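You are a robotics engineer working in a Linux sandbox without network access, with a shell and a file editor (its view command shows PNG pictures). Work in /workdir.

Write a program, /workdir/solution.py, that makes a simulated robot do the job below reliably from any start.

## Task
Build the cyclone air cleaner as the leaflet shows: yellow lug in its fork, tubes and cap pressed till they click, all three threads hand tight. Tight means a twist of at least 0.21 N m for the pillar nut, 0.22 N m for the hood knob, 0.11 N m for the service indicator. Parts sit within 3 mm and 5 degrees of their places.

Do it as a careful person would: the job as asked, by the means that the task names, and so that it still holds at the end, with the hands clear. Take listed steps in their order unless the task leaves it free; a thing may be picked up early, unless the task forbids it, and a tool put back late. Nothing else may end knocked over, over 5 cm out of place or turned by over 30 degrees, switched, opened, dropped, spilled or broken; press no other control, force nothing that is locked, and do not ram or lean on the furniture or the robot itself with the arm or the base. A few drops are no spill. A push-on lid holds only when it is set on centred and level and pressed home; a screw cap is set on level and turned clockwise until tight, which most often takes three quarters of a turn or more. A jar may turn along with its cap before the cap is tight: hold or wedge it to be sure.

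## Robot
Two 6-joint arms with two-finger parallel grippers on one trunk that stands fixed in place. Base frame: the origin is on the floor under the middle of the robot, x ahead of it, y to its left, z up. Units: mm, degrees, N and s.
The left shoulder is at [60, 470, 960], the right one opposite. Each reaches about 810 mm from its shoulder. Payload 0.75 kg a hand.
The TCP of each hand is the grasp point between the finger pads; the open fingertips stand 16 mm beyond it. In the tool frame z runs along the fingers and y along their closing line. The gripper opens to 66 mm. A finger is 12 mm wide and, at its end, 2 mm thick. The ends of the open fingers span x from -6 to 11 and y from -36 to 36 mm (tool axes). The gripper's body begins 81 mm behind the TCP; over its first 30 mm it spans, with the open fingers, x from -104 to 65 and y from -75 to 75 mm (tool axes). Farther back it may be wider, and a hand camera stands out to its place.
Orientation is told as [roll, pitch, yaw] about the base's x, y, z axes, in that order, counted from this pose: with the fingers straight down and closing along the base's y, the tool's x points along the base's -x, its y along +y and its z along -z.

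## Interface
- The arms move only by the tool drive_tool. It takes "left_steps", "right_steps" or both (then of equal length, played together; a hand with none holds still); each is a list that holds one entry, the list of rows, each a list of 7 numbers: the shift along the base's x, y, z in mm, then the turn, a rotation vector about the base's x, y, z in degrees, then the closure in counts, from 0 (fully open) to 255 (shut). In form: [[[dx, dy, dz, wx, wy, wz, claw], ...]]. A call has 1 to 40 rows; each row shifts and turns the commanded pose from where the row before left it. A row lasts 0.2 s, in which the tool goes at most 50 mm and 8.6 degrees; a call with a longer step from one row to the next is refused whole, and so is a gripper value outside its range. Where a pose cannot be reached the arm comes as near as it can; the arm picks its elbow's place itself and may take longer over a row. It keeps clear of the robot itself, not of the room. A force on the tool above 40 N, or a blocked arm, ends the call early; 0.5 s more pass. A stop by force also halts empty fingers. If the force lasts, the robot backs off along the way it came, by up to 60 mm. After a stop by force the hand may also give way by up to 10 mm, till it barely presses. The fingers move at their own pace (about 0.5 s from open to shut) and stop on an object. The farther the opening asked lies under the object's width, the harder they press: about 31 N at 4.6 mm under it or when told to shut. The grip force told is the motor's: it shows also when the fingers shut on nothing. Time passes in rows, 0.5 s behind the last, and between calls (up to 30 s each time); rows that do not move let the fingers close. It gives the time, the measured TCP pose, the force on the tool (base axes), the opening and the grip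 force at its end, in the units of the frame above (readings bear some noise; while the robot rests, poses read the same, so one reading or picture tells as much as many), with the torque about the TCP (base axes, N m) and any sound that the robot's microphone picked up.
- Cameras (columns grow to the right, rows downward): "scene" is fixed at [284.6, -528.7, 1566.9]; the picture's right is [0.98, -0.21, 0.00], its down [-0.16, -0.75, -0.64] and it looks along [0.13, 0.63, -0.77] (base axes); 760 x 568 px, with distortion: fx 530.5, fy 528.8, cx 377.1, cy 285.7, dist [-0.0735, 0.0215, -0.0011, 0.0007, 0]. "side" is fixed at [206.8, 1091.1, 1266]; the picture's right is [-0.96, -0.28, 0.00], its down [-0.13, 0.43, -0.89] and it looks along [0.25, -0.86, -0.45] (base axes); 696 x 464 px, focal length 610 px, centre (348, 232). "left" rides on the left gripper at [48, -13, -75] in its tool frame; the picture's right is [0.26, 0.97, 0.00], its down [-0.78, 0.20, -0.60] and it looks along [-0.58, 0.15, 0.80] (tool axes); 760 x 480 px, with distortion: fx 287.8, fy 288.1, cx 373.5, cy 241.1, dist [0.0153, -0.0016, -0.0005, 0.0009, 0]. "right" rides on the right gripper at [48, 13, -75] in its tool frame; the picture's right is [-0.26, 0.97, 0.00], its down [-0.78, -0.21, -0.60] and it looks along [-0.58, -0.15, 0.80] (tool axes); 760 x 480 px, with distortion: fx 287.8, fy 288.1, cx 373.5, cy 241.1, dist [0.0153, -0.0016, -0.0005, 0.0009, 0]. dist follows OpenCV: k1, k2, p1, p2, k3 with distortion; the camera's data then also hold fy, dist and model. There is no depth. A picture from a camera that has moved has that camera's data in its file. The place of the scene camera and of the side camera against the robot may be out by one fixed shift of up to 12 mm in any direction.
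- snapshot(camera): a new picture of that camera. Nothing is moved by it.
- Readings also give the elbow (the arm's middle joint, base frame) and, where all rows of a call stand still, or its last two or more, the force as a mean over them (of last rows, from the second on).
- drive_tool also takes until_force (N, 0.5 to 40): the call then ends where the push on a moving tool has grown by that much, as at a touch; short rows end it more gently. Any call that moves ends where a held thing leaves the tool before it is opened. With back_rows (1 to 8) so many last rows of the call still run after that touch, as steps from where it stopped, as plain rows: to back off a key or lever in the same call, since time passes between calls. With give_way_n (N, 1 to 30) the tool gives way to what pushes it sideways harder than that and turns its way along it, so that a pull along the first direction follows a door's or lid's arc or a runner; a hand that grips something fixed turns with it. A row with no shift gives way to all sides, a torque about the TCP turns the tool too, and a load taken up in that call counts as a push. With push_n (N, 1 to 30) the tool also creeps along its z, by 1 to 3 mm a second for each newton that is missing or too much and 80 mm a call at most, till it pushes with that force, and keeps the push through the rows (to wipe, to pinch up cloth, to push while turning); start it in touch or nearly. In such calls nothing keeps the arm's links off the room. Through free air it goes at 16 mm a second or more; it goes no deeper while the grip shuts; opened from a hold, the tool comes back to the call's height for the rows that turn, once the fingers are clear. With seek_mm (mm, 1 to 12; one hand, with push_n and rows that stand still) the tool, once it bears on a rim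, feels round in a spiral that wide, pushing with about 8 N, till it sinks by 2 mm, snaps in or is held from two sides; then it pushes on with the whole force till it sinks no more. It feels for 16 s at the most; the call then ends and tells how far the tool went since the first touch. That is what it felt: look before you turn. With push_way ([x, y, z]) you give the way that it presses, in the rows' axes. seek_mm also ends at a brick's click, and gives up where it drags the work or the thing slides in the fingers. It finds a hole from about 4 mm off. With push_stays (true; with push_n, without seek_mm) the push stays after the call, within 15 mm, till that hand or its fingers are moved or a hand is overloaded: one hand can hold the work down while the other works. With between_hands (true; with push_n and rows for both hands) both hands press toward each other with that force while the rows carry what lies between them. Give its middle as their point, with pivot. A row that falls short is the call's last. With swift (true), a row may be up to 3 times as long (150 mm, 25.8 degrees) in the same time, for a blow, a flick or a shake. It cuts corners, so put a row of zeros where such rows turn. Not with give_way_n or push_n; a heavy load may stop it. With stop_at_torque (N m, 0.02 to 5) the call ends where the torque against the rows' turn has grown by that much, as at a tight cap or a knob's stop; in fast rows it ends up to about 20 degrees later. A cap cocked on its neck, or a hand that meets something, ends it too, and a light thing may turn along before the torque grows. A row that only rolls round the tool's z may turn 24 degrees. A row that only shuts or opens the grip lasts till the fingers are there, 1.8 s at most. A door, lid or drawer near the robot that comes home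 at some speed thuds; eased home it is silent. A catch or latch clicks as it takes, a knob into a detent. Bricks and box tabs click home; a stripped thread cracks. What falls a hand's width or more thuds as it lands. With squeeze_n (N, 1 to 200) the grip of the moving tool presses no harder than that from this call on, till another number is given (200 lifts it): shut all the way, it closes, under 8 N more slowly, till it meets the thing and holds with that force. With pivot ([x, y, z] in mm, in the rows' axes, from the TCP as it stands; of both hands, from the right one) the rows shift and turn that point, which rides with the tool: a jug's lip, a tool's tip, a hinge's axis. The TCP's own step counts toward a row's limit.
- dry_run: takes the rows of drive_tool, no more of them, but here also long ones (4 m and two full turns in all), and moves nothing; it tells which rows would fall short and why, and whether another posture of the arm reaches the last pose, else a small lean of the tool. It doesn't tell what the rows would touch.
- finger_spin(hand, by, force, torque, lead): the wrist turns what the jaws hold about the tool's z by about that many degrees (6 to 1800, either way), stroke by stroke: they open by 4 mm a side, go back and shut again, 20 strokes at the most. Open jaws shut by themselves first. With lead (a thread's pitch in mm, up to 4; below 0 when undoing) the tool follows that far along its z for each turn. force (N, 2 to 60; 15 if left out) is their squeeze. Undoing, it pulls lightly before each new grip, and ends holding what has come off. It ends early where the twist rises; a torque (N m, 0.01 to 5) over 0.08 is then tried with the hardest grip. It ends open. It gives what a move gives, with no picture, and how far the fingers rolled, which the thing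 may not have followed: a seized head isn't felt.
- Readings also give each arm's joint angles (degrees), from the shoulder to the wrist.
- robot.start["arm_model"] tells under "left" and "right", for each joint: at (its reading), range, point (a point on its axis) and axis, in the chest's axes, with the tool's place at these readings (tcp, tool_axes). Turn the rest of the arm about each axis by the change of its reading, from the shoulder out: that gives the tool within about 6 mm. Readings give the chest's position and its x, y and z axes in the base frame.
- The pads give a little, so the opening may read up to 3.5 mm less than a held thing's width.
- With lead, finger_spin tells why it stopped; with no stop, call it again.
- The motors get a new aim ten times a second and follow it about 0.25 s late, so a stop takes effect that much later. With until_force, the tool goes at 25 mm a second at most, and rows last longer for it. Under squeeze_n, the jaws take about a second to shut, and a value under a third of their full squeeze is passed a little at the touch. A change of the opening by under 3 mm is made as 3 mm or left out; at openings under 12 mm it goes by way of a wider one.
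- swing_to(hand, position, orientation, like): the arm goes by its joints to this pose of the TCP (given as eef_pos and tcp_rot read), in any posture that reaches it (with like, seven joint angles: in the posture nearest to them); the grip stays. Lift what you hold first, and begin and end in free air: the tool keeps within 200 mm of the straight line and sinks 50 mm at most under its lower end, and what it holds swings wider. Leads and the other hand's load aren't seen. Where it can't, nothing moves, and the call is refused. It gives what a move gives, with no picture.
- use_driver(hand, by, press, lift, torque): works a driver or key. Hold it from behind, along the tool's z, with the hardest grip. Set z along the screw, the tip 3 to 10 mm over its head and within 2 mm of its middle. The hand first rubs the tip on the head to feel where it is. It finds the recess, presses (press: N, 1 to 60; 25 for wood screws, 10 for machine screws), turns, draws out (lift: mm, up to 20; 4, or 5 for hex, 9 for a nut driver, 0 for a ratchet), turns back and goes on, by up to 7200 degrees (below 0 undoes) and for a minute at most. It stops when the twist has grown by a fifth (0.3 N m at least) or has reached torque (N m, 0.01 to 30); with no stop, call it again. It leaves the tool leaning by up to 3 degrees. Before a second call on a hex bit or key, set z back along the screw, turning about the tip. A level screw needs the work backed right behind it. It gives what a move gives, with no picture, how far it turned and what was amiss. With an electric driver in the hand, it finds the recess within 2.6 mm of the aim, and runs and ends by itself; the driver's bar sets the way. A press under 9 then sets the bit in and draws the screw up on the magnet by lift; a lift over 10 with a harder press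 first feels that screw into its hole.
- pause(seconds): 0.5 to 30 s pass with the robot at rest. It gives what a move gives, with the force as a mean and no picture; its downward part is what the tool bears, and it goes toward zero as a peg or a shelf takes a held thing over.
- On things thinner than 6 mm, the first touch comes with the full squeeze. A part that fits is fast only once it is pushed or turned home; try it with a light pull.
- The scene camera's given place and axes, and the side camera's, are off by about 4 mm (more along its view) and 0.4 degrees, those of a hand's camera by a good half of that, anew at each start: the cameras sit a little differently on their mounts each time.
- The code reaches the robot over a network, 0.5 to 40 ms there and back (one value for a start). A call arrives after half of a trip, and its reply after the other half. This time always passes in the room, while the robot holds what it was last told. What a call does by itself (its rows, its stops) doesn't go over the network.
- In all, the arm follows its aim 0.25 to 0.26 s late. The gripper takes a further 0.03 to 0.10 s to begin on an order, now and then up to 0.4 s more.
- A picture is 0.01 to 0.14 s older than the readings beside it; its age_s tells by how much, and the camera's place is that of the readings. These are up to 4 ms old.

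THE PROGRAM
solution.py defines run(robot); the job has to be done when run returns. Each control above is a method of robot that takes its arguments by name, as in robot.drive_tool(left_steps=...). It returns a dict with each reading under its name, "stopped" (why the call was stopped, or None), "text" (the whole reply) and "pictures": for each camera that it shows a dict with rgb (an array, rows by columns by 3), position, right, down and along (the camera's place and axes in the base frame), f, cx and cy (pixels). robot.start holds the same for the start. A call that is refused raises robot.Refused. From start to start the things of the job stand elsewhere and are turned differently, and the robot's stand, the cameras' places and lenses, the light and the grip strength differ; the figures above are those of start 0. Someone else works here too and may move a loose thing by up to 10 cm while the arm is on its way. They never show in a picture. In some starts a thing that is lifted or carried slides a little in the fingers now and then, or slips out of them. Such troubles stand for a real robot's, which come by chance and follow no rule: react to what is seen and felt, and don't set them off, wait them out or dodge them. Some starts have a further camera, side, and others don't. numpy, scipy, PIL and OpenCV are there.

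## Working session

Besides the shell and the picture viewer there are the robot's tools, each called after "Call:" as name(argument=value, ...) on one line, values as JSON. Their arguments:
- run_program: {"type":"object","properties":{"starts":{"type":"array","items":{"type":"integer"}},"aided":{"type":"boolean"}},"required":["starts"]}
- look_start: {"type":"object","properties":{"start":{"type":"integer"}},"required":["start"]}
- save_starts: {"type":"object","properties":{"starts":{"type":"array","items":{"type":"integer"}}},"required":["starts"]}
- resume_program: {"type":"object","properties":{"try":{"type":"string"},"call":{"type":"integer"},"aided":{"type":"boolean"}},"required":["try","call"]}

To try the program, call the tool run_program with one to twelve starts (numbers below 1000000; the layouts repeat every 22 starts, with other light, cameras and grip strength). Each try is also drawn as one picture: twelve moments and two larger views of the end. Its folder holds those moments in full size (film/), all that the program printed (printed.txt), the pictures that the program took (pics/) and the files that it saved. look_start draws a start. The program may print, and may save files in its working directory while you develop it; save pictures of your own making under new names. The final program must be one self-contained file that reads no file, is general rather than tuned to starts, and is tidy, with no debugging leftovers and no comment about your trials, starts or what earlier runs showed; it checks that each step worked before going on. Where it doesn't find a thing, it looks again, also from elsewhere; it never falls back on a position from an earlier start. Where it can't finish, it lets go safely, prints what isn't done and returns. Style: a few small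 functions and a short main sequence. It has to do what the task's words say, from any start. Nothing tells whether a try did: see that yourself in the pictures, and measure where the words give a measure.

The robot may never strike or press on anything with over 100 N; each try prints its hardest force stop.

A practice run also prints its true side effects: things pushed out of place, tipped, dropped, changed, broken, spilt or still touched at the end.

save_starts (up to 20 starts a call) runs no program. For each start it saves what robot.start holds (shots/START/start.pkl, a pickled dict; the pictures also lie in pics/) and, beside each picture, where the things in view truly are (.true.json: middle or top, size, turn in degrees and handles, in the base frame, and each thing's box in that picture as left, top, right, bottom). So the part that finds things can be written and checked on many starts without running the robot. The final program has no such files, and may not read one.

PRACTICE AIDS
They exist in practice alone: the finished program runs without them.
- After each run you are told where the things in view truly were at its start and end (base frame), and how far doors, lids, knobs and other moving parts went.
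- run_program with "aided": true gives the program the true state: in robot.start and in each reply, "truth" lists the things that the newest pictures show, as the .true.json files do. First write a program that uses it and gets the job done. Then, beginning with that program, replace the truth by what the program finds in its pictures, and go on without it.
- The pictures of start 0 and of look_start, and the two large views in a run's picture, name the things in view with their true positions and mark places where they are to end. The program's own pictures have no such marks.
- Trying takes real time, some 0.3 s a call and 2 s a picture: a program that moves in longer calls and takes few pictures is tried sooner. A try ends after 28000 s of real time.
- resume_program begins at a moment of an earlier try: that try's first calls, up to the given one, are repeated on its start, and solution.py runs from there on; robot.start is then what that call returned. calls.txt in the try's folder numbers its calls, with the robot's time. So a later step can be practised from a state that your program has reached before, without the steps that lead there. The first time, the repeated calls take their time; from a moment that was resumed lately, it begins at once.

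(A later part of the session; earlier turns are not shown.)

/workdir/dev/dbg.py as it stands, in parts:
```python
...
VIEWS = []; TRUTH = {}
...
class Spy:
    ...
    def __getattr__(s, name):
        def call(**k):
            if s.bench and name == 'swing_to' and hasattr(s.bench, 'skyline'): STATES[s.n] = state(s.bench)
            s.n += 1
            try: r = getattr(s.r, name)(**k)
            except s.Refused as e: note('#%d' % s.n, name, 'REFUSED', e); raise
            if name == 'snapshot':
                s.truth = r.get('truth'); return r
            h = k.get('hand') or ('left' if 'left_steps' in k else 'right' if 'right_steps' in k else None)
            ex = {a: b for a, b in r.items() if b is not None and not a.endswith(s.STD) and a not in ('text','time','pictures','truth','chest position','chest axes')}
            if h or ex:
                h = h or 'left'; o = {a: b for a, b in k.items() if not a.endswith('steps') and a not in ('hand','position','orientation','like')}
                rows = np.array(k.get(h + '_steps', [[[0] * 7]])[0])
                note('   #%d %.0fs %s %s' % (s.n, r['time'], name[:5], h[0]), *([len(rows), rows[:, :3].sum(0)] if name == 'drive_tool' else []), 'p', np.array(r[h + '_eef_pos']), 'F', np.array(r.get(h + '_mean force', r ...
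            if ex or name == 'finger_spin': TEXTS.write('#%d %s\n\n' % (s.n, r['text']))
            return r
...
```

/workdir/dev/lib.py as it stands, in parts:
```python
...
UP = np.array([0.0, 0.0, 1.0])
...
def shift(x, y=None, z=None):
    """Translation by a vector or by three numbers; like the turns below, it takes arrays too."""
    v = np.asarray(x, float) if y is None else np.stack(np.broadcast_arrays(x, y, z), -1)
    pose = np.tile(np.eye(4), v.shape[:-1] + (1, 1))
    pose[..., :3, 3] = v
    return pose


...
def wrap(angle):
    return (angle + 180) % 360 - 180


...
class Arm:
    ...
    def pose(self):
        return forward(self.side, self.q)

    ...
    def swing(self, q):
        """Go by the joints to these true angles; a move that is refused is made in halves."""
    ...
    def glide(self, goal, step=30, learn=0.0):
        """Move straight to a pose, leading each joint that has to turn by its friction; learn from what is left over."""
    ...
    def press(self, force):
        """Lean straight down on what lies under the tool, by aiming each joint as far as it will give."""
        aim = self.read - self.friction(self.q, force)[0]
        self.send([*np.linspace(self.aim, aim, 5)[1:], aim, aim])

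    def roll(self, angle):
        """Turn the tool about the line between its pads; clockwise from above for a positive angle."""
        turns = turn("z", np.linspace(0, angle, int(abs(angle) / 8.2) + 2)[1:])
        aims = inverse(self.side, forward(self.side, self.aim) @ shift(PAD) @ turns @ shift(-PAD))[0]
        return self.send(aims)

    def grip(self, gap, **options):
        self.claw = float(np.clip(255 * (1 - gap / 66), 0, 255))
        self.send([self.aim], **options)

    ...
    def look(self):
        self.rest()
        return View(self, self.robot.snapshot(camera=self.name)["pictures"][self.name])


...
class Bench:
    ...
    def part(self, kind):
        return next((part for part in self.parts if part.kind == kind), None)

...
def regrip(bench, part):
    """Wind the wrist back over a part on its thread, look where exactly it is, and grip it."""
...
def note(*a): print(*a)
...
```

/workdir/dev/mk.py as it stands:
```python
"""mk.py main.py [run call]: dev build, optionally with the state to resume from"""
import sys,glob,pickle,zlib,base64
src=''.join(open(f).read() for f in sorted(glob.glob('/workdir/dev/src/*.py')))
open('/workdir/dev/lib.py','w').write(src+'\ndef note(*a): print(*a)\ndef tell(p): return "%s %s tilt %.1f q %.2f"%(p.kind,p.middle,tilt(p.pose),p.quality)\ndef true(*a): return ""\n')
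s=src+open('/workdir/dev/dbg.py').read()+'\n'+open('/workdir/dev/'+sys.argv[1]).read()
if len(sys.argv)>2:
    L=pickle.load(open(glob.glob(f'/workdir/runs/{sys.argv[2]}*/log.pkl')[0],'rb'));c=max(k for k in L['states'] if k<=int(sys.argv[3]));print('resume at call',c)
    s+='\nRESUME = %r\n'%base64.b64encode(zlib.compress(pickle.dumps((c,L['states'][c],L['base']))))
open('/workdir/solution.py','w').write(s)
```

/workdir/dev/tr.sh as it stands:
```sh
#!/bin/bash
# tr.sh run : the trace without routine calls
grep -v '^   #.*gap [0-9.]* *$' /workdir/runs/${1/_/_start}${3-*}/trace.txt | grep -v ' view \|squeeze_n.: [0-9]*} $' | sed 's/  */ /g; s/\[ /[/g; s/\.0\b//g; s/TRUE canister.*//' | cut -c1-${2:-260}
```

```bash
cd /workdir/dev; ./tr.sh 041_1 400 | grep -v follow | tail -32
```

```text
FETCH nut [472. 600.3 751.1] tilt 96.9 yaw -44.6 q 0.38 cost inf lean 0
PARK nut [472. 600.3 751.1] tilt 96.9 yaw -44.6 q 0.38 left cost 6 lean 38 skew 0 ends 0 [352. 204. 739.3] tilt 0
 hover q 0.46 [-0.6 1.3 -0.4] TRUE nut [472, 603, 751] yaw 125 tilt 97
 gap 29.4 grasp off [1.1 -0.7 0.2 0.3 -0.1 -0.2]
in hand q 0.22 0.25 [-0.8 0.1 -0.5 -0.2 -0.9 -0.2] [-1.2 0.3 -0.6 -0.3 -1.1 -0.3] nut [354.6 202.4 834.3] tilt 1.7 yaw 90 q 0.22 TRUE nut [355, 205, 835] yaw -88 tilt 3
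 down [-0.8 0.6 0.2 0.1 0.2 -0.2] [-3.4 2.6 3.5]
FETCH nut [351.4 204.6 793.1] tilt 0.2 yaw 89.8 q 0.38 cost 0.4 lean 0
 hover q 0.38 [-0.9 0.7 -0.4] TRUE nut [352, 206, 793] yaw -88 tilt 0
 gap 29.4 grasp off [0.3 0.3 -0.4 -0.1 0.1 0.1]
in hand q 0.41 0.41 [-0.3 0.2 -0.3 -0. -0.5 -0. ] [-0.6 0.2 0.1 -0.3 -1.6 -0. ] nut [509.8 332.8 939.1] tilt 1 yaw -163.8 q 0.41 TRUE nut [511, 337, 940] yaw 18 tilt 2
 lowered [-0.4 -1.5 0.3 0.1 -0. -0.4] wanted -2 [-2.7 1. 11.2] 29.4
 catch 0.3 [2.3 -1.2 -9.3]
SEATED? nut [509.2 333.9 896.6] tilt 0.3 yaw -93.5 q 0.35 [0.4 0.1 -1.2 -0.1 0.2 0. ] TRUE nut [510, 335, 897] yaw 139 tilt 0
 stroke 6 4 5 4 4 3 3 3 5 6 5 7 -1 [0. -0.1 8.3] 28.8 TRUE nut [510, 335, 897] yaw 139 tilt 0
 stroke 3 3 -1 4 1 -1 3 5 2 6 4 1 4 [1.9 0.7 7.1] 28.8 TRUE nut [510, 335, 896] yaw -171 tilt 0
 stroke 6 3 5 4 3 3 8 4 5 3 3 6 2 [1.2 0. 9.6] 28.8 TRUE nut [510, 335, 895] yaw -114 tilt 0
 stroke 3 2 3 2 5 3 5 2 6 4 3 3 4 [0.2 -0.7 7.5] 28.8 TRUE nut [510, 335, 894] yaw -60 tilt 0
 stroke 6 5 1 6 3 1 1 3 3 7 3 6 3 [5.7 -2.8 4.8] 28.8 TRUE nut [510, 335, 893] yaw -9 tilt 0
 stroke 4 2 5 2 3 0 4 1 2 4 6 2 -1 [4.4 -1.1 3.5] 28.8 TRUE nut [510, 335, 892] yaw 40 tilt 0
 stroke 3 11 30 46 44 [-9.6 0.8 8.2] 29.4 TRUE nut [508, 336, 891] yaw 88 tilt 0
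 stroke 46 48 50 [3.3 -2.1 1.7] 28.8 TRUE nut [509, 336, 891] yaw 17 tilt 0
steps -5 -9,5N@112 -28,6N@112 -32,7N@115 -21,8N@118 -28,8N@122 -19,8N@127 -14,8N@133 -9,8N@138 -4,7N@143 -4,7N@148 gap 28.8 [-2.1 1.7 7.4] z 130.6 [837, 944] [508, 336, 891] 
steps 5 0,7N@144 6,7N@139 6,7N@135 17,2N@130 26,4N@126 23,2N@122 23,0N@122 28,0N@120 30,0N@116 34,0N@112 39,2N@112 28,2N@112 12,2N@112 25,3N@112 gap 28.8 [1. -0.5 3.6] z 129.8 [837, 944] [508, 336, 891] 
```

```bash
cd /workdir/dev; ls ../v | head -40; ls ../runs | head -12; ls ../runs/001*/ ../runs/002*/ ../runs/00[1-3]*/pics | head -70
```

```text
a.png
b.png
c.png
m0.png
m1.png
003_start0
004_start0
005_start0
006_start0
006_start1
007_start0
008_start0
009_start1
009_start10
009_start11
009_start2
009_start3
../runs/003_start0/pics:
000_left.json
000_left.png
000_right.json
000_right.png
000_scene.json
000_scene.png
000_side.json
000_side.png
003_left.json
003_left.png
005_left.json
005_left.png
007_left.json
007_left.png
010_left.json
010_left.png
012_left.json
012_left.png
015_left.json
015_left.png
018_left.json
018_left.png
020_left.json
020_left.png
022_left.json
022_left.png
024_left.json
024_left.png
027_right.json
027_right.png
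029_right.json
029_right.png
031_right.json
031_right.png
033_right.json
033_right.pngls: cannot access '../runs/001*/': No such file or directory
ls: cannot access '../runs/002*/': No such file or directory
```

```bash
cd /workdir/dev; python - <<'E'
import cv2,glob,numpy as np
F=sorted(glob.glob('../runs/003_start0/pics/*_left.png'))[1:13]
I=[cv2.putText(cv2.resize(cv2.imread(f),(380,240)),f[-12:-9],(5,20),0,0.6,(0,255,255),2) for f in F]
while len(I)%4:I.append(0*I[0])
cv2.imwrite('../v/a.png',np.vstack([np.hstack(I[k:k+4]) for k in range(0,len(I),4)]))
E
```

```text
(no output)
```

View /workdir/v/a.png

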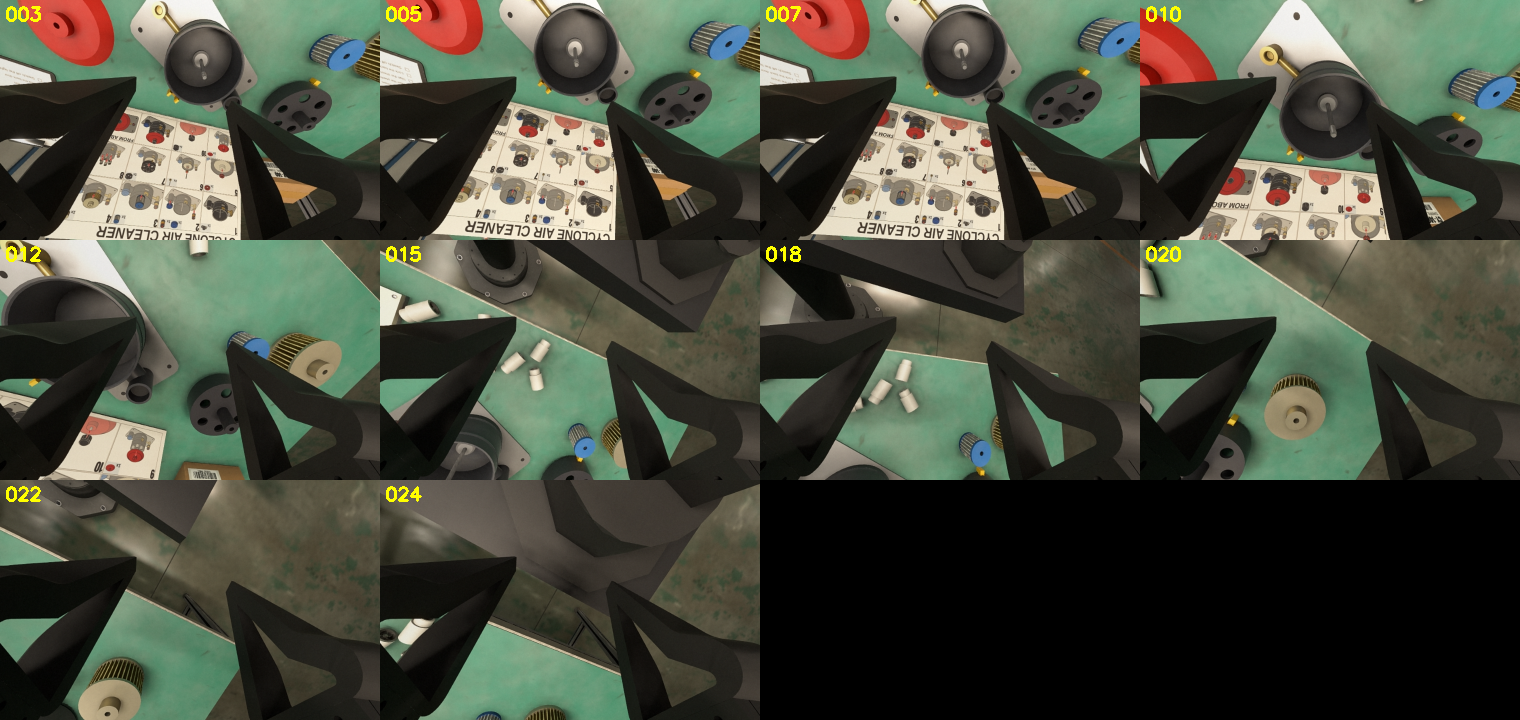

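```bash
cd /workdir/dev; python - <<'E'
import cv2,glob,numpy as np
F=glob.glob('../runs/00[3-7]_start*/pics/*_[lr]*.png')
S=sorted(((cv2.imread(f)[::4,::4].min(-1)>170).mean(),f) for f in F)[::-1][:4];print(S)
I=[cv2.imread(f) for _,f in S]
cv2.imwrite('../v/b.png',np.vstack([np.hstack(I[k:k+2]) for k in (0,2)]))
E
grep -n "STEP washer" -A400 ../runs/035_start1/trace.txt | grep "view\|STEP" | head -12
```

```text
[(np.float64(0.2567105263157895), '../runs/004_start0/pics/043_left.png'), (np.float64(0.23767543859649123), '../runs/004_start0/pics/045_left.png'), (np.float64(0.22881578947368422), '../runs/004_start0/pics/041_left.png'), (np.float64(0.2155701754385965), '../runs/004_start0/pics/139_right.png')]
437:=== STEP washer 402 cpu 108
442-   #406 view 55
454-   #417 view 56
465-   #426 view 57
476-   #436 view 58
496-   #454 view 59
498-   #457 view 60
501-=== STEP nut 457 cpu 110
506-   #461 view 61
517-   #471 view 62
527-   #479 view 63
537-   #488 view 64
```

View /workdir/v/b.png

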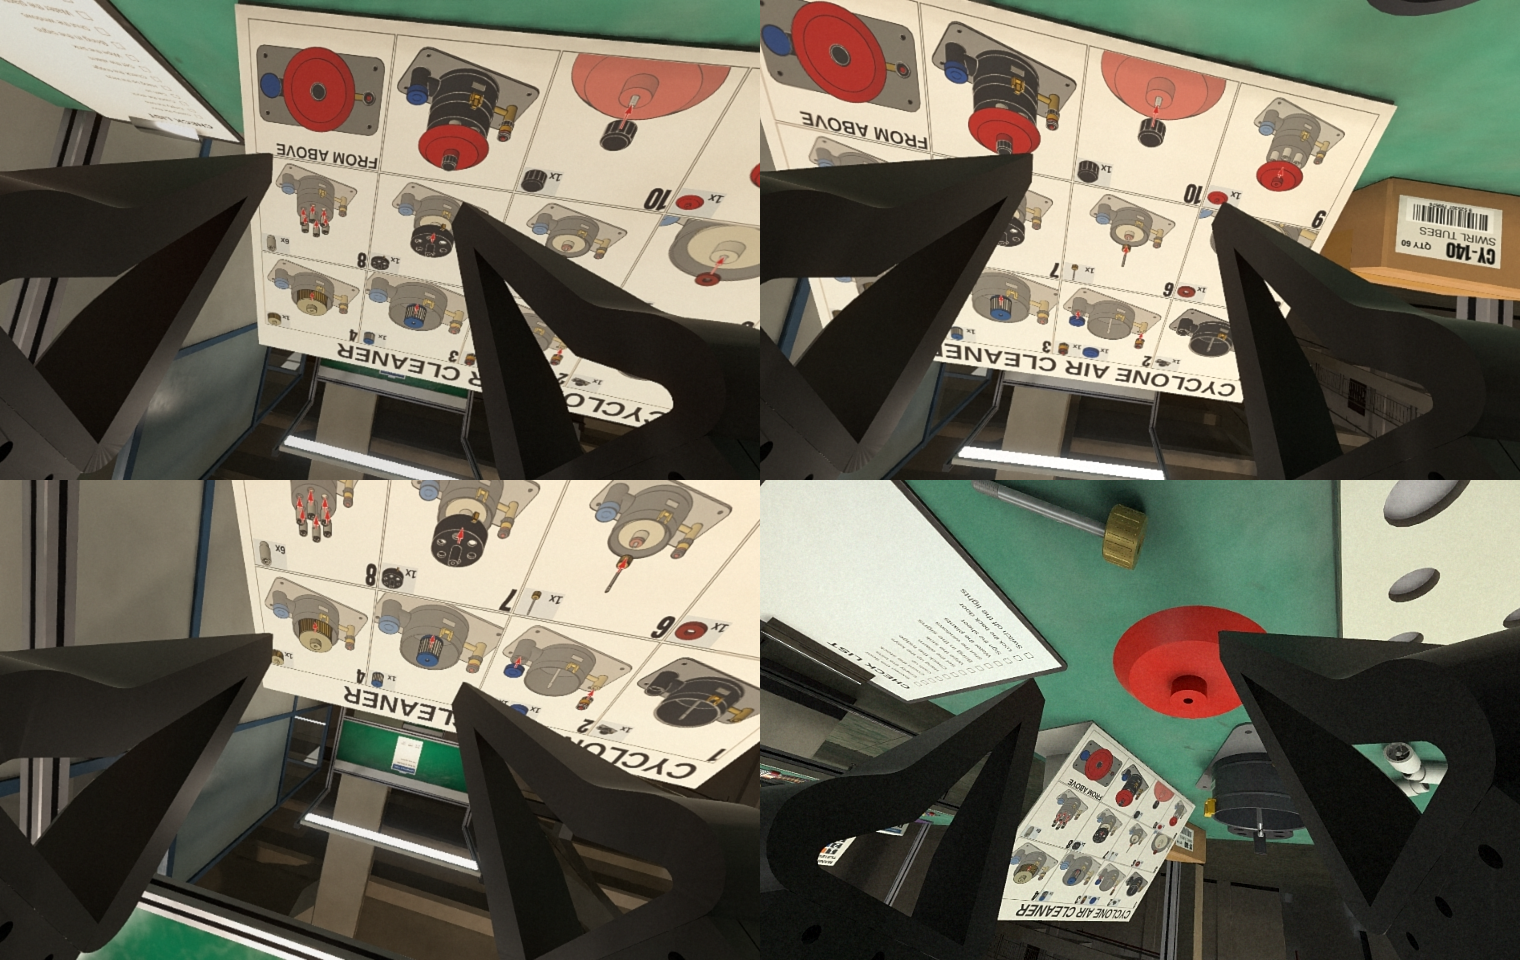

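```bash
cd /workdir/dev; grep -ho "'heard': [^}]*" ../runs/*/trace.txt | sort | uniq -c | sort -rn | head; cat > x_nut.py <<'E'
TH = [2106, 166]
def steps(b, angle, n, until=99):
    arm = b.left; out = []; high = 0
    for _ in range(n):
        arm.roll(angle); arm.look()
        T = {x['name']: x for x in VIEWS[-1]['truth']}; y = T['pillar nut']['yaw'] - T['cleaner canister']['yaw']; TH[:] = TH[0] - wrap(y - TH[1]), y
        out.append('%d,%dN@%d' % (100 * arm.twist, arm.force[2], TH[0] - 2160) + "'" * int(891 + 837 - T['pillar nut']['centre'][2] - T['pillar nut']['foot_top_z'][0]))
        high += arm.twist > 0.3
        if high >= until: break
    note('steps', angle, *out, 'gap', arm.gap, arm.force, 'z %.1f' % (arm.pose[2, 3] - b.level), T['sealing washer'], arm.heard)
def main(b):
    arm = b.left; part = b.part('nut'); part.pose[2, 3] += 1
    regrip(b, part); arm.swing(arm.q)
    steps(b, 4, 34, 4)
    steps(b, -4, 14)
E
python mk.py x_nut.py 035_start1 625
```

```text
     14 'heard': 'snap'
      3 'heard': 'thud'
resume at call 623
```

Call:
resume_program(try="035_start1", call=623, aided=true)

```text
start 1: the program ran to its end; ended at 870 s after 152 calls; force stops 1, the hardest at 40 N; side effects: cy pillar is still touched; picture: runs/042_start1/film.png
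truly, at the start (base frame, mm): cleaner canister middle [533.0, 202.0, 794.0], turned -91.0 degrees; safety element middle [373.0, 519.0, 769.0], turned -161.0 degrees; main element middle [372.0, 235.0, 782.0], turned 96.0 degrees; sealing washer middle [423.0, -190.0, 760.0], turned -67.0 degrees; cyclone head middle [639.0, 549.0, 786.0], turned -129.0 degrees; rain hood middle [615.0, -65.0, 758.0], turned -90.0 degrees; pillar nut middle [419.0, 118.0, 752.0], turned -92.0 degrees; hood knob middle [522.0, -271.0, 751.0], turned 170.0 degrees; service indicator middle [319.0, 38.0, 754.0], turned 4.0 degrees; transit cap middle [641.0, -218.0, 747.0], turned -35.0 degrees; swirl tube middle [322.0, -82.0, 752.0], turned -177.0 degrees; swirl tube middle [501.0, -37.0, 753.0], turned 158.0 degrees; swirl tube middle [320.0, -10.0, 752.0], turned -135.0 degrees; swirl tube middle [645.0, 92.0, 753.0], turned -59.0 degrees; swirl tube middle [432.0, -297.0, 753.0], turned 130.0 degrees; swirl tube middle [333.0, -274.0, 753.0], turned 75.0 degrees
truly, at the end (base frame, mm): cleaner canister middle [504.0, 336.0, 794.0], turned -93.0 degrees; main element middle [508.0, 336.0, 790.0], turned 121.0 degrees; sealing washer middle [507.0, 336.0, 834.0], turned -136.0 degrees; cyclone head middle [639.0, 549.0, 786.0], turned -129.0 degrees; rain hood middle [615.0, -65.0, 758.0], turned -90.0 degrees; pillar nut middle [507.0, 336.0, 891.0], turned 21.0 degrees; hood knob middle [522.0, -271.0, 751.0], turned 170.0 degrees; service indicator middle [514.0, 449.0, 799.0], turned 81.0 degrees; transit cap middle [501.0, 226.0, 798.0], turned -30.0 degrees; swirl tube middle [322.0, -82.0, 752.0], turned -177.0 degrees; swirl tube middle [501.0, -37.0, 753.0],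 turned 158.0 degrees; swirl tube middle [320.0, -10.0, 752.0], turned -135.0 degrees; swirl tube middle [645.0, 92.0, 753.0], turned -59.0 degrees; swirl tube middle [432.0, -297.0, 753.0], turned 130.0 degrees; swirl tube middle [333.0, -274.0, 753.0], turned 75.0 degrees; leaflet middle [849.0, 166.0, 873.0], turned -93.0 degrees
```

```bash
cd /workdir/dev; ./tr.sh 042_1 900 | grep -v follow | tail
```

```text
 #762 862s pause l p [510.2 337. 868.3] F [-6. 2. -0.] Mz -0.05 gap 28.8 {'seconds': 0.5} {'stops so far': '1, the hardest at 40 N'}
 #764 863s drive l 1 [-0.2 0.2 -0. ] p [510.1 337.2 868.3] F [-5. 2. -0.] Mz -0.05 gap 28.8 {'stops so far': '1, the hardest at 40 N'}
 #765 864s pause l p [510.1 337.2 868.3] F [-5. 2. 1.] Mz -0.05 gap 28.8 {'seconds': 0.5} {'stops so far': '1, the hardest at 40 N'}
 #767 865s drive l 1 [-0.2 0.2 -0. ] p [510. 337.3 868.4] F [-4. 2. -1.] Mz -0.09 gap 28.8 {'stops so far': '1, the hardest at 40 N'}
 #768 866s pause l p [510. 337.3 868.4] F [-5. 2. -0.] Mz -0.05 gap 28.8 {'seconds': 0.5} {'stops so far': '1, the hardest at 40 N'}
 #770 867s drive l 1 [-0.2 0.2 -0. ] p [509.9 337.4 868.4] F [-6. 3. 1.] Mz -0.06 gap 28.8 {'stops so far': '1, the hardest at 40 N'}
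 #771 868s pause l p [509.9 337.3 868.3] F [-5. 2. 0.] Mz -0.03 gap 28.8 {'seconds': 0.5} {'stops so far': '1, the hardest at 40 N'}
 #773 868s drive l 1 [-0.2 0.2 -0. ] p [509.8 337.4 868.3] F [-5. 1. 0.] Mz -0.09 gap 28.8 {'stops so far': '1, the hardest at 40 N'}
 #774 870s pause l p [509.8 337.4 868.3] F [-5. 1. 1.] Mz -0.07 gap 28.8 {'seconds': 0.5} {'stops so far': '1, the hardest at 40 N'}
steps -4 -16,-1N@43' -17,-1N@42' -24,-2N@42' -25,0N@39' -26,0N@36' -5,0N@30' -5,0N@26' -5,1N@22' -6,0N@19' -5,0N@14 -5,1N@11 -5,0N@6 -3,0N@3 -7,0N@-2 gap 28.8 [-4.7 1.3 0.6] z 128 {'name': 'sealing washer', 'centre': [507, 336, 834], 'size': [30, 30, 5], 'yaw': -136, 'tilt': 0, 'foot_top_z': [832, 837]} 
```

```bash
cd /workdir/dev; sed -i "s/'chest position','chest axes')}/'chest position','chest axes','stops so far')}/" dbg.py; grep -v "stops so far\|view" ../runs/042_start1/trace.txt | grep "^steps\|stopped" | cut -c1-700; grep -m1 -B12 -A3 "stops so far" ../runs/042_start1/trace.txt | cut -c1-300
```

```text
steps 4 4,-4N@-73 2,-5N@-69 7,-5N@-65 3,-4N@-61 6,-6N@-57 4,-5N@-53 4,-4N@-49 2,-7N@-45 2,-5N@-41 3,-4N@-37 3,-4N@-33 6,-5N@-29 2,-6N@-25 3,-6N@-21 7,-2N@-17 5,-1N@-13 4,-4N@-9 3,-4N@-5 0,-3N@-1 1,1N@3 5,0N@7 3,-3N@11 6,-2N@14 3,-1N@19' 5,-2N@23' 10,-1N@27' 15,0N@30' 23,-2N@33' 18,-2N@33' 28,-2N@35' 30,-5N@37' 37,-1N@39' 42,-1N@41' 34,-3N@43' gap 28.8 [-4.5  1.1 -3.8] z 127.8 {'name': 'sealing washer', 'centre': [507.0, 336.0, 834.0], 'size': [30.0, 30.0, 5.0], 'yaw': -137.0, 'tilt': 0, 'foot_top_z': [832.0, 837.0]} 
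steps -4 -16,-1N@43' -17,-1N@42' -24,-2N@42' -25,0N@39' -26,0N@36' -5,0N@30' -5,0N@26' -5,1N@22' -6,0N@19' -5,0N@14 -5,1N@11 -5,0N@6 -3,0N@3 -7,0N@-2 gap 28.8 [-4.7  1.3  0.6] z 128.0 {'name': 'sealing washer', 'centre': [507.0, 336.0, 834.0], 'size': [30.0, 30.0, 5.0], 'yaw': -136.0, 'tilt': 0, 'foot_top_z': [832.0, 837.0]} 
   #624 770s drive l 1 [0. 0. 0.] p [506.3 335.3 867.2] F [ 2. -1.  4.] Mz 0.03 gap 44.7  {'stops so far': '1, the hardest at 40 N'}
   #625 775s swing l p [503.8 336.3 868.6] F [ 1. -1. -2.] Mz -0.05 gap 44.7  {'stops so far': '1, the hardest at 40 N'}
   #626 776s pause l p [504.  336.5 868.9] F [ 1. -1. -1.] Mz -0.01 gap 44.7 {'seconds': 0.5} {'stops so far': '1, the hardest at 40 N'}
   #627 view 0
```

```bash
cd /workdir/dev; cat > x_nut.py <<'E'
TH = [2106, 166]
def steps(b, angle, n, until=99):
    arm = b.left; out = []; high = 0
    for _ in range(n):
        arm.roll(angle); arm.look()
        T = {x['name']: x for x in VIEWS[-1]['truth']}; y = T['pillar nut']['yaw'] - T['cleaner canister']['yaw']; TH[:] = TH[0] - wrap(y - TH[1]), y
        out.append('%d,%dN@%d' % (100 * arm.twist, arm.force[2], TH[0] - 2160) + "'" * int(891 + 837 - T['pillar nut']['centre'][2] - T['pillar nut']['foot_top_z'][0]))
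        high += arm.twist > 0.25
        if high >= until: break
    note('steps', angle, *out, 'gap', arm.gap, arm.force, 'z %.1f' % (arm.pose[2, 3] - b.level), [(T[k]['yaw'], T[k]['foot_top_z']) for k in ('sealing washer', 'main element')], arm.heard)
def again(b, part, room=30):
    arm = b.left; arm.grip(45); arm.glide(shift(5 * UP) @ arm.pose); regrip(b, part); arm.swing(arm.q)
def main(b):
    arm = b.left; part = b.part('nut'); part.pose[2, 3] += 1
    regrip(b, part); arm.swing(arm.q)
    steps(b, 12, 16, 4)
    again(b, part)
    steps(b, -3, 5)
    steps(b, 12, 10)
    arm.press(12)
    steps(b, 24, 6, 3)
    again(b, part); arm.press(12)
    steps(b, 24, 8, 3)
    again(b, part)
    steps(b, -3, 6)
    steps(b, 12, 6)
    arm.press(-6)
    steps(b, -3, 8)
E
python mk.py x_nut.py 035_start1 625
```

```text
resume at call 623
```

Call:
resume_program(try="035_start1", call=623, aided=true)

```text
start 1: the program ran to its end; ended at 944 s after 226 calls; force stops 0; side effects: cy pillar is still touched; picture: runs/043_start1/film.png
truly, at the start (base frame, mm): cleaner canister middle [533.0, 202.0, 794.0], turned -91.0 degrees; safety element middle [373.0, 519.0, 769.0], turned -161.0 degrees; main element middle [372.0, 235.0, 782.0], turned 96.0 degrees; sealing washer middle [423.0, -190.0, 760.0], turned -67.0 degrees; cyclone head middle [639.0, 549.0, 786.0], turned -129.0 degrees; rain hood middle [615.0, -65.0, 758.0], turned -90.0 degrees; pillar nut middle [419.0, 118.0, 752.0], turned -92.0 degrees; hood knob middle [522.0, -271.0, 751.0], turned 170.0 degrees; service indicator middle [319.0, 38.0, 754.0], turned 4.0 degrees; transit cap middle [641.0, -218.0, 747.0], turned -35.0 degrees; swirl tube middle [322.0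, -82.0, 752.0], turned -177.0 degrees; swirl tube middle [501.0, -37.0, 753.0], turned 158.0 degrees; swirl tube middle [320.0, -10.0, 752.0], turned -135.0 degrees; swirl tube middle [645.0, 92.0, 753.0], turned -59.0 degrees; swirl tube middle [432.0, -297.0, 753.0], turned 130.0 degrees; swirl tube middle [333.0, -274.0, 753.0], turned 75.0 degrees
truly, at the end (base frame, mm): cleaner canister middle [503.0, 337.0, 794.0], turned -93.0 degrees; main element middle [506.0, 337.0, 790.0], turned 122.0 degrees; sealing washer middle [506.0, 337.0, 834.0], turned -136.0 degrees; cyclone head middle [639.0, 549.0, 786.0], turned -129.0 degrees; rain hood middle [615.0, -65.0, 758.0], turned -90.0 degrees; pillar nut middle [506.0, 336.0, 890.0], turned 179.0 degrees; hood knob middle [522.0, -271.0, 751.0], turned 170.0 degrees; service indicator middle [512.0, 449.0, 799.0], turned 81.0 degrees; transit cap middle [499.0, 227.0, 798.0], turned -30.0 degrees; swirl tube middle [322.0, -82.0, 752.0], turned -177.0 degrees; swirl tube middle [501.0, -37.0, 753.0], turned 158.0 degrees; swirl tube middle [320.0, -10.0, 752.0], turned -135.0 degrees; swirl tube middle [645.0, 92.0, 753.0], turned -59.0 degrees; swirl tube middle [432.0, -297.0, 753.0], turned 130.0 degrees; swirl tube middle [333.0, -274.0, 753.0], turned 75.0 degrees; leaflet middle [849.0, 166.0, 873.0], turned -93.0 degrees
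```

```bash
cd /workdir/dev; ./tr.sh 043_1 900 | grep -v follow | tail -14
```

```text
steps 12 2,-6N@-64 4,-7N@-52 3,-4N@-40 3,-6N@-28 4,-5N@-16 5,-5N@-4 3,-5N@8 5,-4N@20' 16,-2N@31' 26,-3N@35' 45,0N@41' 21,-3N@44' 34,-3N@45' 31,0N@50' gap 28.8 [-0.7 0.3 -0.1] z 128.7 [(-136, [832, 837]), (121, [748, 832])] 
steps -3 -28,0N@50' -32,0N@50' -46,-1N@50' -37,-3N@50' -33,-2N@49' gap 28.8 [1.5 0.1 -2.9] z 127.2 [(-136, [832, 837]), (122, [748, 832])] 
steps 12 19,-1N@49' 40,-1N@50' 25,-3N@50' 28,-2N@51' 25,-3N@51' 27,0N@51' 28,-2N@51' 27,-2N@51' 26,-2N@52' 24,-1N@52' gap 28.8 [-2.6 0.9 -1.2] z 129.2 [(-136, [832, 837]), (121, [748, 832])] 
steps 24 11,2N@62' 9,2N@70' 9,2N@74' 4,6N@89' 3,6N@113' 3,6N@137' gap 28.8 [5.3 -1.6 6.3] z 126.6 [(-136, [832, 837]), (121, [748, 832])] 
steps 24 15,3N@144' 31,3N@154' 11,4N@161' 11,5N@163'' 22,5N@181'' 5,7N@198'' 14,6N@200'' 15,8N@199'' gap 28.8 [-5.9 2.3 8.3] z 126.2 [(-136, [831, 836]), (121, [748, 832])] 
steps -3 -9,0N@200' -10,0N@200' -18,-2N@200' -28,0N@200' -39,-3N@200' -34,-1N@200' gap 28.8 [0.3 0.6 -1.1] z 128.4 [(-136, [832, 837]), (122, [748, 832])] 
steps 12 30,0N@200' 23,-2N@200' 39,-1N@200' 25,0N@200' 41,0N@200' 19,0N@200' gap 28.8 [-4.9 0.5 0.1] z 129 [(-136, [832, 837]), (122, [748, 832])] 
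steps -3 -49,-3N@200' -31,-4N@200' -28,-2N@200' -22,-1N@200' -11,-1N@200' -25,-1N@200' -30,-6N@200' -36,-7N@200' gap 28.8 [1.2 -0.5 -7.5] z 129.6 [(-136, [832, 837]), (122, [748, 832])] 
```

```bash
cd /workdir/dev; wc -l src/*; cat src/80_job.py
```

```text
  138 src/10_geometry.py
  134 src/20_shapes.py
  170 src/30_vision.py
  164 src/40_arm.py
   86 src/50_calibrate.py
  167 src/55_find.py
  222 src/60_bench.py
  180 src/70_plan.py
   93 src/75_handle.py
  147 src/77_fetch.py
  215 src/80_job.py
 1716 total


# ---------------------------------------------------------------- fitting the parts

@dataclass
class Thread:
    """Its length, its pitch, the twist that counts as tight (N m), and for how many readings it must stand still."""
    length: float
    pitch: float
    tight: float
    lasting: int = 3


@dataclass
class Step:
    """A part's seat, the height over it from which it is lowered, and how far the hand may lean meanwhile."""
    kind: str
    at: tuple
    above: float
    lean: float
    base: str = "canister"
    clicks: bool = False
    thread: Thread = None

    def seat(self, bench):
        base = bench.part(self.base).pose
        return shift(base[:3, 3]) @ turn("z", bearing(base[:, 0])) @ shift(self.at)


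STEPS = [Step("cap", (110.5, 0, 50.5), 16, 45, clicks=True),
         Step("indicator", (-112.5, 0, 40), 12, 90, thread=Thread(4, 1, 0.11)),
         Step("safety element", (0, 0, 7.5), 108, 30),
         Step("main element", (0, 0, 7.5), 108, 30),
         Step("washer", (0, 0, 92), 22, 38),
         Step("nut", (0, 0, 105), 10, 0, thread=Thread(8.5, 1.5, 0.21, 12)),
         Step("head", (0, 0, 78), 132, 30),
         *(Step("tube", (*at, 36), 18, 90, "head", clicks=True) for at in TUBE_HOLES),
         Step("hood", (0, 0, 155), 55, 30),
         Step("knob", (0, 0, 198.3), 12, 0, thread=Thread(7, 1.25, 0.22))]
# Where to try a part that catches on something: shifts in x and y, and a turn.
SEEK = [(0, 0, 0), (0, 0, 2.5), (1.5, 0, -2.5), (-1.5, 0, 5), (0, 1.5, -5), (0, -1.5, 0),
        (2, 2, 2.5), (-2, -2, -2.5), (-2, 2, 7.5), (2, -2, -7.5), (3.5, 0, 0), (-3.5, 0, 0), (0, 3.5, 0), (0, -3.5, 0)]


def lower(arm, goal, above):
    """Lower the held part until something bears it; returns its height over the goal."""
    arm.settle(shift(above * UP) @ goal @ inv(arm.grasp))
    for wanted in np.arange(above - 4, -13, -4):
        went = arm.glide(shift(wanted * UP) @ goal @ inv(arm.grasp), 4)
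        height = (arm.pose @ arm.grasp - goal)[2, 3]
        if not went or (arm.force[2] > 6.5 and height > wanted + 1.5) or (wanted < -2 and height > wanted + 3):
            break
    note('  lowered', between(goal, arm.pose @ arm.grasp), 'wanted %.0f' % wanted, arm.force, arm.gap)  # DEV
    if height < -5:
        raise Trouble(f"the {arm.held.kind} missed its seat")
    return height


def press_home(arm):
    """Press down harder and harder; tells whether it clicked."""
    height = arm.pose[2, 3]
    for force in range(14, 57, 6):
        if "snap" in arm.heard or arm.force[2] > 31 or arm.pose[2, 3] < height - 5:
            break
        arm.press(force)
    note('  pressed', force, arm.force, '%.1f' % (arm.pose[2, 3] - height), arm.heard)  # DEV
    arm.swing(arm.q)
    return "snap" in arm.heard


def poke(bench, part):
    """Press a part home with the tips of the shut fingers; tells whether it clicked."""
    arm = bench.left
    poses = shift(part.pose[:3, 3] + part.height * UP) @ SPINS @ DOWN @ shift(-PAD[0], 0, -FINGER[0, 0])
    pose = poses[pose_cost(bench, arm, poses, 0, part).argmin()]
    arm.grip(0)
    bench.travel(arm, shift(30 * UP) @ pose)
    arm.settle(shift(6 * UP) @ pose)
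    for depth in (3, 7, 11):
        if arm.force[2] < 5:
            arm.glide(shift(-depth * UP) @ pose, 3)
    clicked = press_home(arm)
    arm.glide(shift(40 * UP) @ pose, 10)
    arm.grip(66)
    return clicked


def catches(arm):
    """Give the held part a first turn, and tell by a light pull whether its thread has caught."""
    arm.roll(min(arm.q[5] + 160, 240))
    height = arm.pose[2, 3]
    arm.press(-14)
    caught = arm.pose[2, 3] < height + 2.5
    note('  catch %.1f' % (arm.pose[2, 3] - height), arm.force)  # DEV
    arm.swing(arm.q)
    return caught


def insert(bench, step, goal):
    """Carry the held part to its seat and set it in; where it catches on something, try a little to the side."""
    arm, base, above = bench.left, bench.part(step.base), step.above
    goal = inv(step.seat(bench)) @ goal
    bench.follow(base, [bring(bench, arm, shift(above * UP) @ step.seat(bench) @ goal)], 0.42)
    for x, y, yaw in SEEK:
        height = lower(arm, shift(x, y, 0) @ step.seat(bench) @ goal @ turn("z", yaw), above)
        if height < 3.5 and (not step.thread or step.lean or catches(arm)):
            return
        above = min(height + 6, step.above + 10)
        arm.glide(shift(6 * UP) @ arm.pose)
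        check_hand(bench, arm, arm.look())
    raise Trouble(f"the {step.kind} does not go in")


def regrip(bench, part):
    """Wind the wrist back over a part on its thread, look where exactly it is, and grip it."""
    arm, grip = bench.left, pinch(part.kind, 0)
    grip = SPINS[abs(inverse(arm.side, part.pose @ SPINS @ grip)[0][:, 5] - 155).argmin()] @ grip
    arm.grip(opening(part, grip) + 4)
    if norm(arm.pose[:3, 3] - (part.pose @ grip)[:3, 3]) > 15:
        bench.travel(arm, shift(45 * UP) @ part.pose @ grip)
    arm.swing(inverse(arm.side, shift(7 * UP) @ part.pose @ grip)[0])
    if not bench.follow(part, [arm.look()], 0.2):
        raise Trouble(f"the {part.kind} is not under the hand")
    arm.settle(part.pose @ grip, 1.3, 10)
    arm.grip(0, squeeze_n=200)
    if abs(arm.gap - grip_width(part, grip)) > 6:
        raise Trouble(f"the {part.kind} is not between the fingers")


def screw(bench, part, step):
    """Turn a part clockwise, stroke by stroke, until it stands still under more than the twist that is asked for."""
    arm, thread, twists = bench.left, step.thread, []
    for _ in range(22):
        regrip(bench, part)
        stroke = []
        while arm.q[5] > -140 and sum(twist > 0.14 for twist in stroke) < 3 and arm.roll(24):
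            stroke.append(arm.twist)
        note('  stroke', *['%d' % (100 * t) for t in stroke], arm.force, arm.gap, arm.heard, true(part.kind, part.middle))  # DEV
        twists = (twists + stroke)[-thread.lasting:]
        part.pose[2, 3] = max(part.pose[2, 3] - thread.pitch * len(stroke) / 15, step.seat(bench)[2, 3] - thread.length)
        if len(twists) == thread.lasting and np.quantile(twists, 0.15) > 0.11 and max(twists) > thread.tight + 0.1:
            return draw_back(arm, HOLDS[part.kind].width + 15)
    raise Trouble(f"the {part.kind} does not get tight")


def is_seated(bench, part, step):
    """Look at the canister, and tell whether the part sits in its place."""
    believed, part.pose = part.pose, step.seat(bench)
    views = bench.look_at(part, 2, 180 + part.size, bench.left)
    bench.follow(bench.part("canister"), views, 0.25)
    spread = (4, 4, 1, 0.3, 0.3, 4)
    seen = fit(Part(part.kind, step.seat(bench)), views, bench.others(part), spread, reaches=(5, 3, 2, 1))
    off = between(step.seat(bench), seen.pose)
    note('SEATED?', tell(seen), off, true(part.kind, seen.middle))  # DEV
    seated = seen.quality > 0.25 and norm(off[:2]) < 4 and off[2] < 4
    part.pose = moved(step.seat(bench), off * [1, 1, 0, 0, 0, 1]) if seated else believed
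    return seated


def place(bench, step):
    """Fetch a part and set it in, until it is seen in its place."""
    arm = bench.left
    for _ in range(5):
        move = fetch(bench, step)
        arm.heard = ""
        try:
            insert(bench, step, move.goal)
            if step.clicks:
                press_home(arm)
            let_go(arm)
        except Trouble as trouble:
            print(f"Trying again: {trouble}.")
            if arm.held:
                put_aside(bench, arm)
        if is_seated(bench, move.part, step):
            return move.part
    raise Trouble(f"the {step.kind} does not stay in its place")


def fasten(bench, part, step):
    """See to it that a part in its place has clicked, or is screwed tight."""
    arm = bench.left
    for _ in range(3):
        try:
            if step.thread:
                screw(bench, part, step)
            if not step.clicks or "snap" in arm.heard or poke(bench, part):
                return
        except Trouble as trouble:
            print(f"Trying again: {trouble}.")
            draw_back(arm, 66)
        if not is_seated(bench, part, step):
            break
    raise Trouble(f"the {step.kind} is not fast")


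def run(robot):
    bench, steps = Bench(robot), list(STEPS)
    try:
        bench.survey()
        pull_closer(bench)
        gather(bench)
        while steps:
            part = place(bench, steps[0])
            bench.fitted.append(part)
            fasten(bench, part, steps[0])
            steps.pop(0)
        print("The air cleaner is built.")
    except Trouble as trouble:
        print(f"Stopped: {trouble}. Not done: {', '.join(step.kind for step in steps)}.")
    for arm in bench.arms:
        with suppress(Trouble):
            if arm.held:
                put_aside(bench, arm)
            bench.go_home(arm)
```

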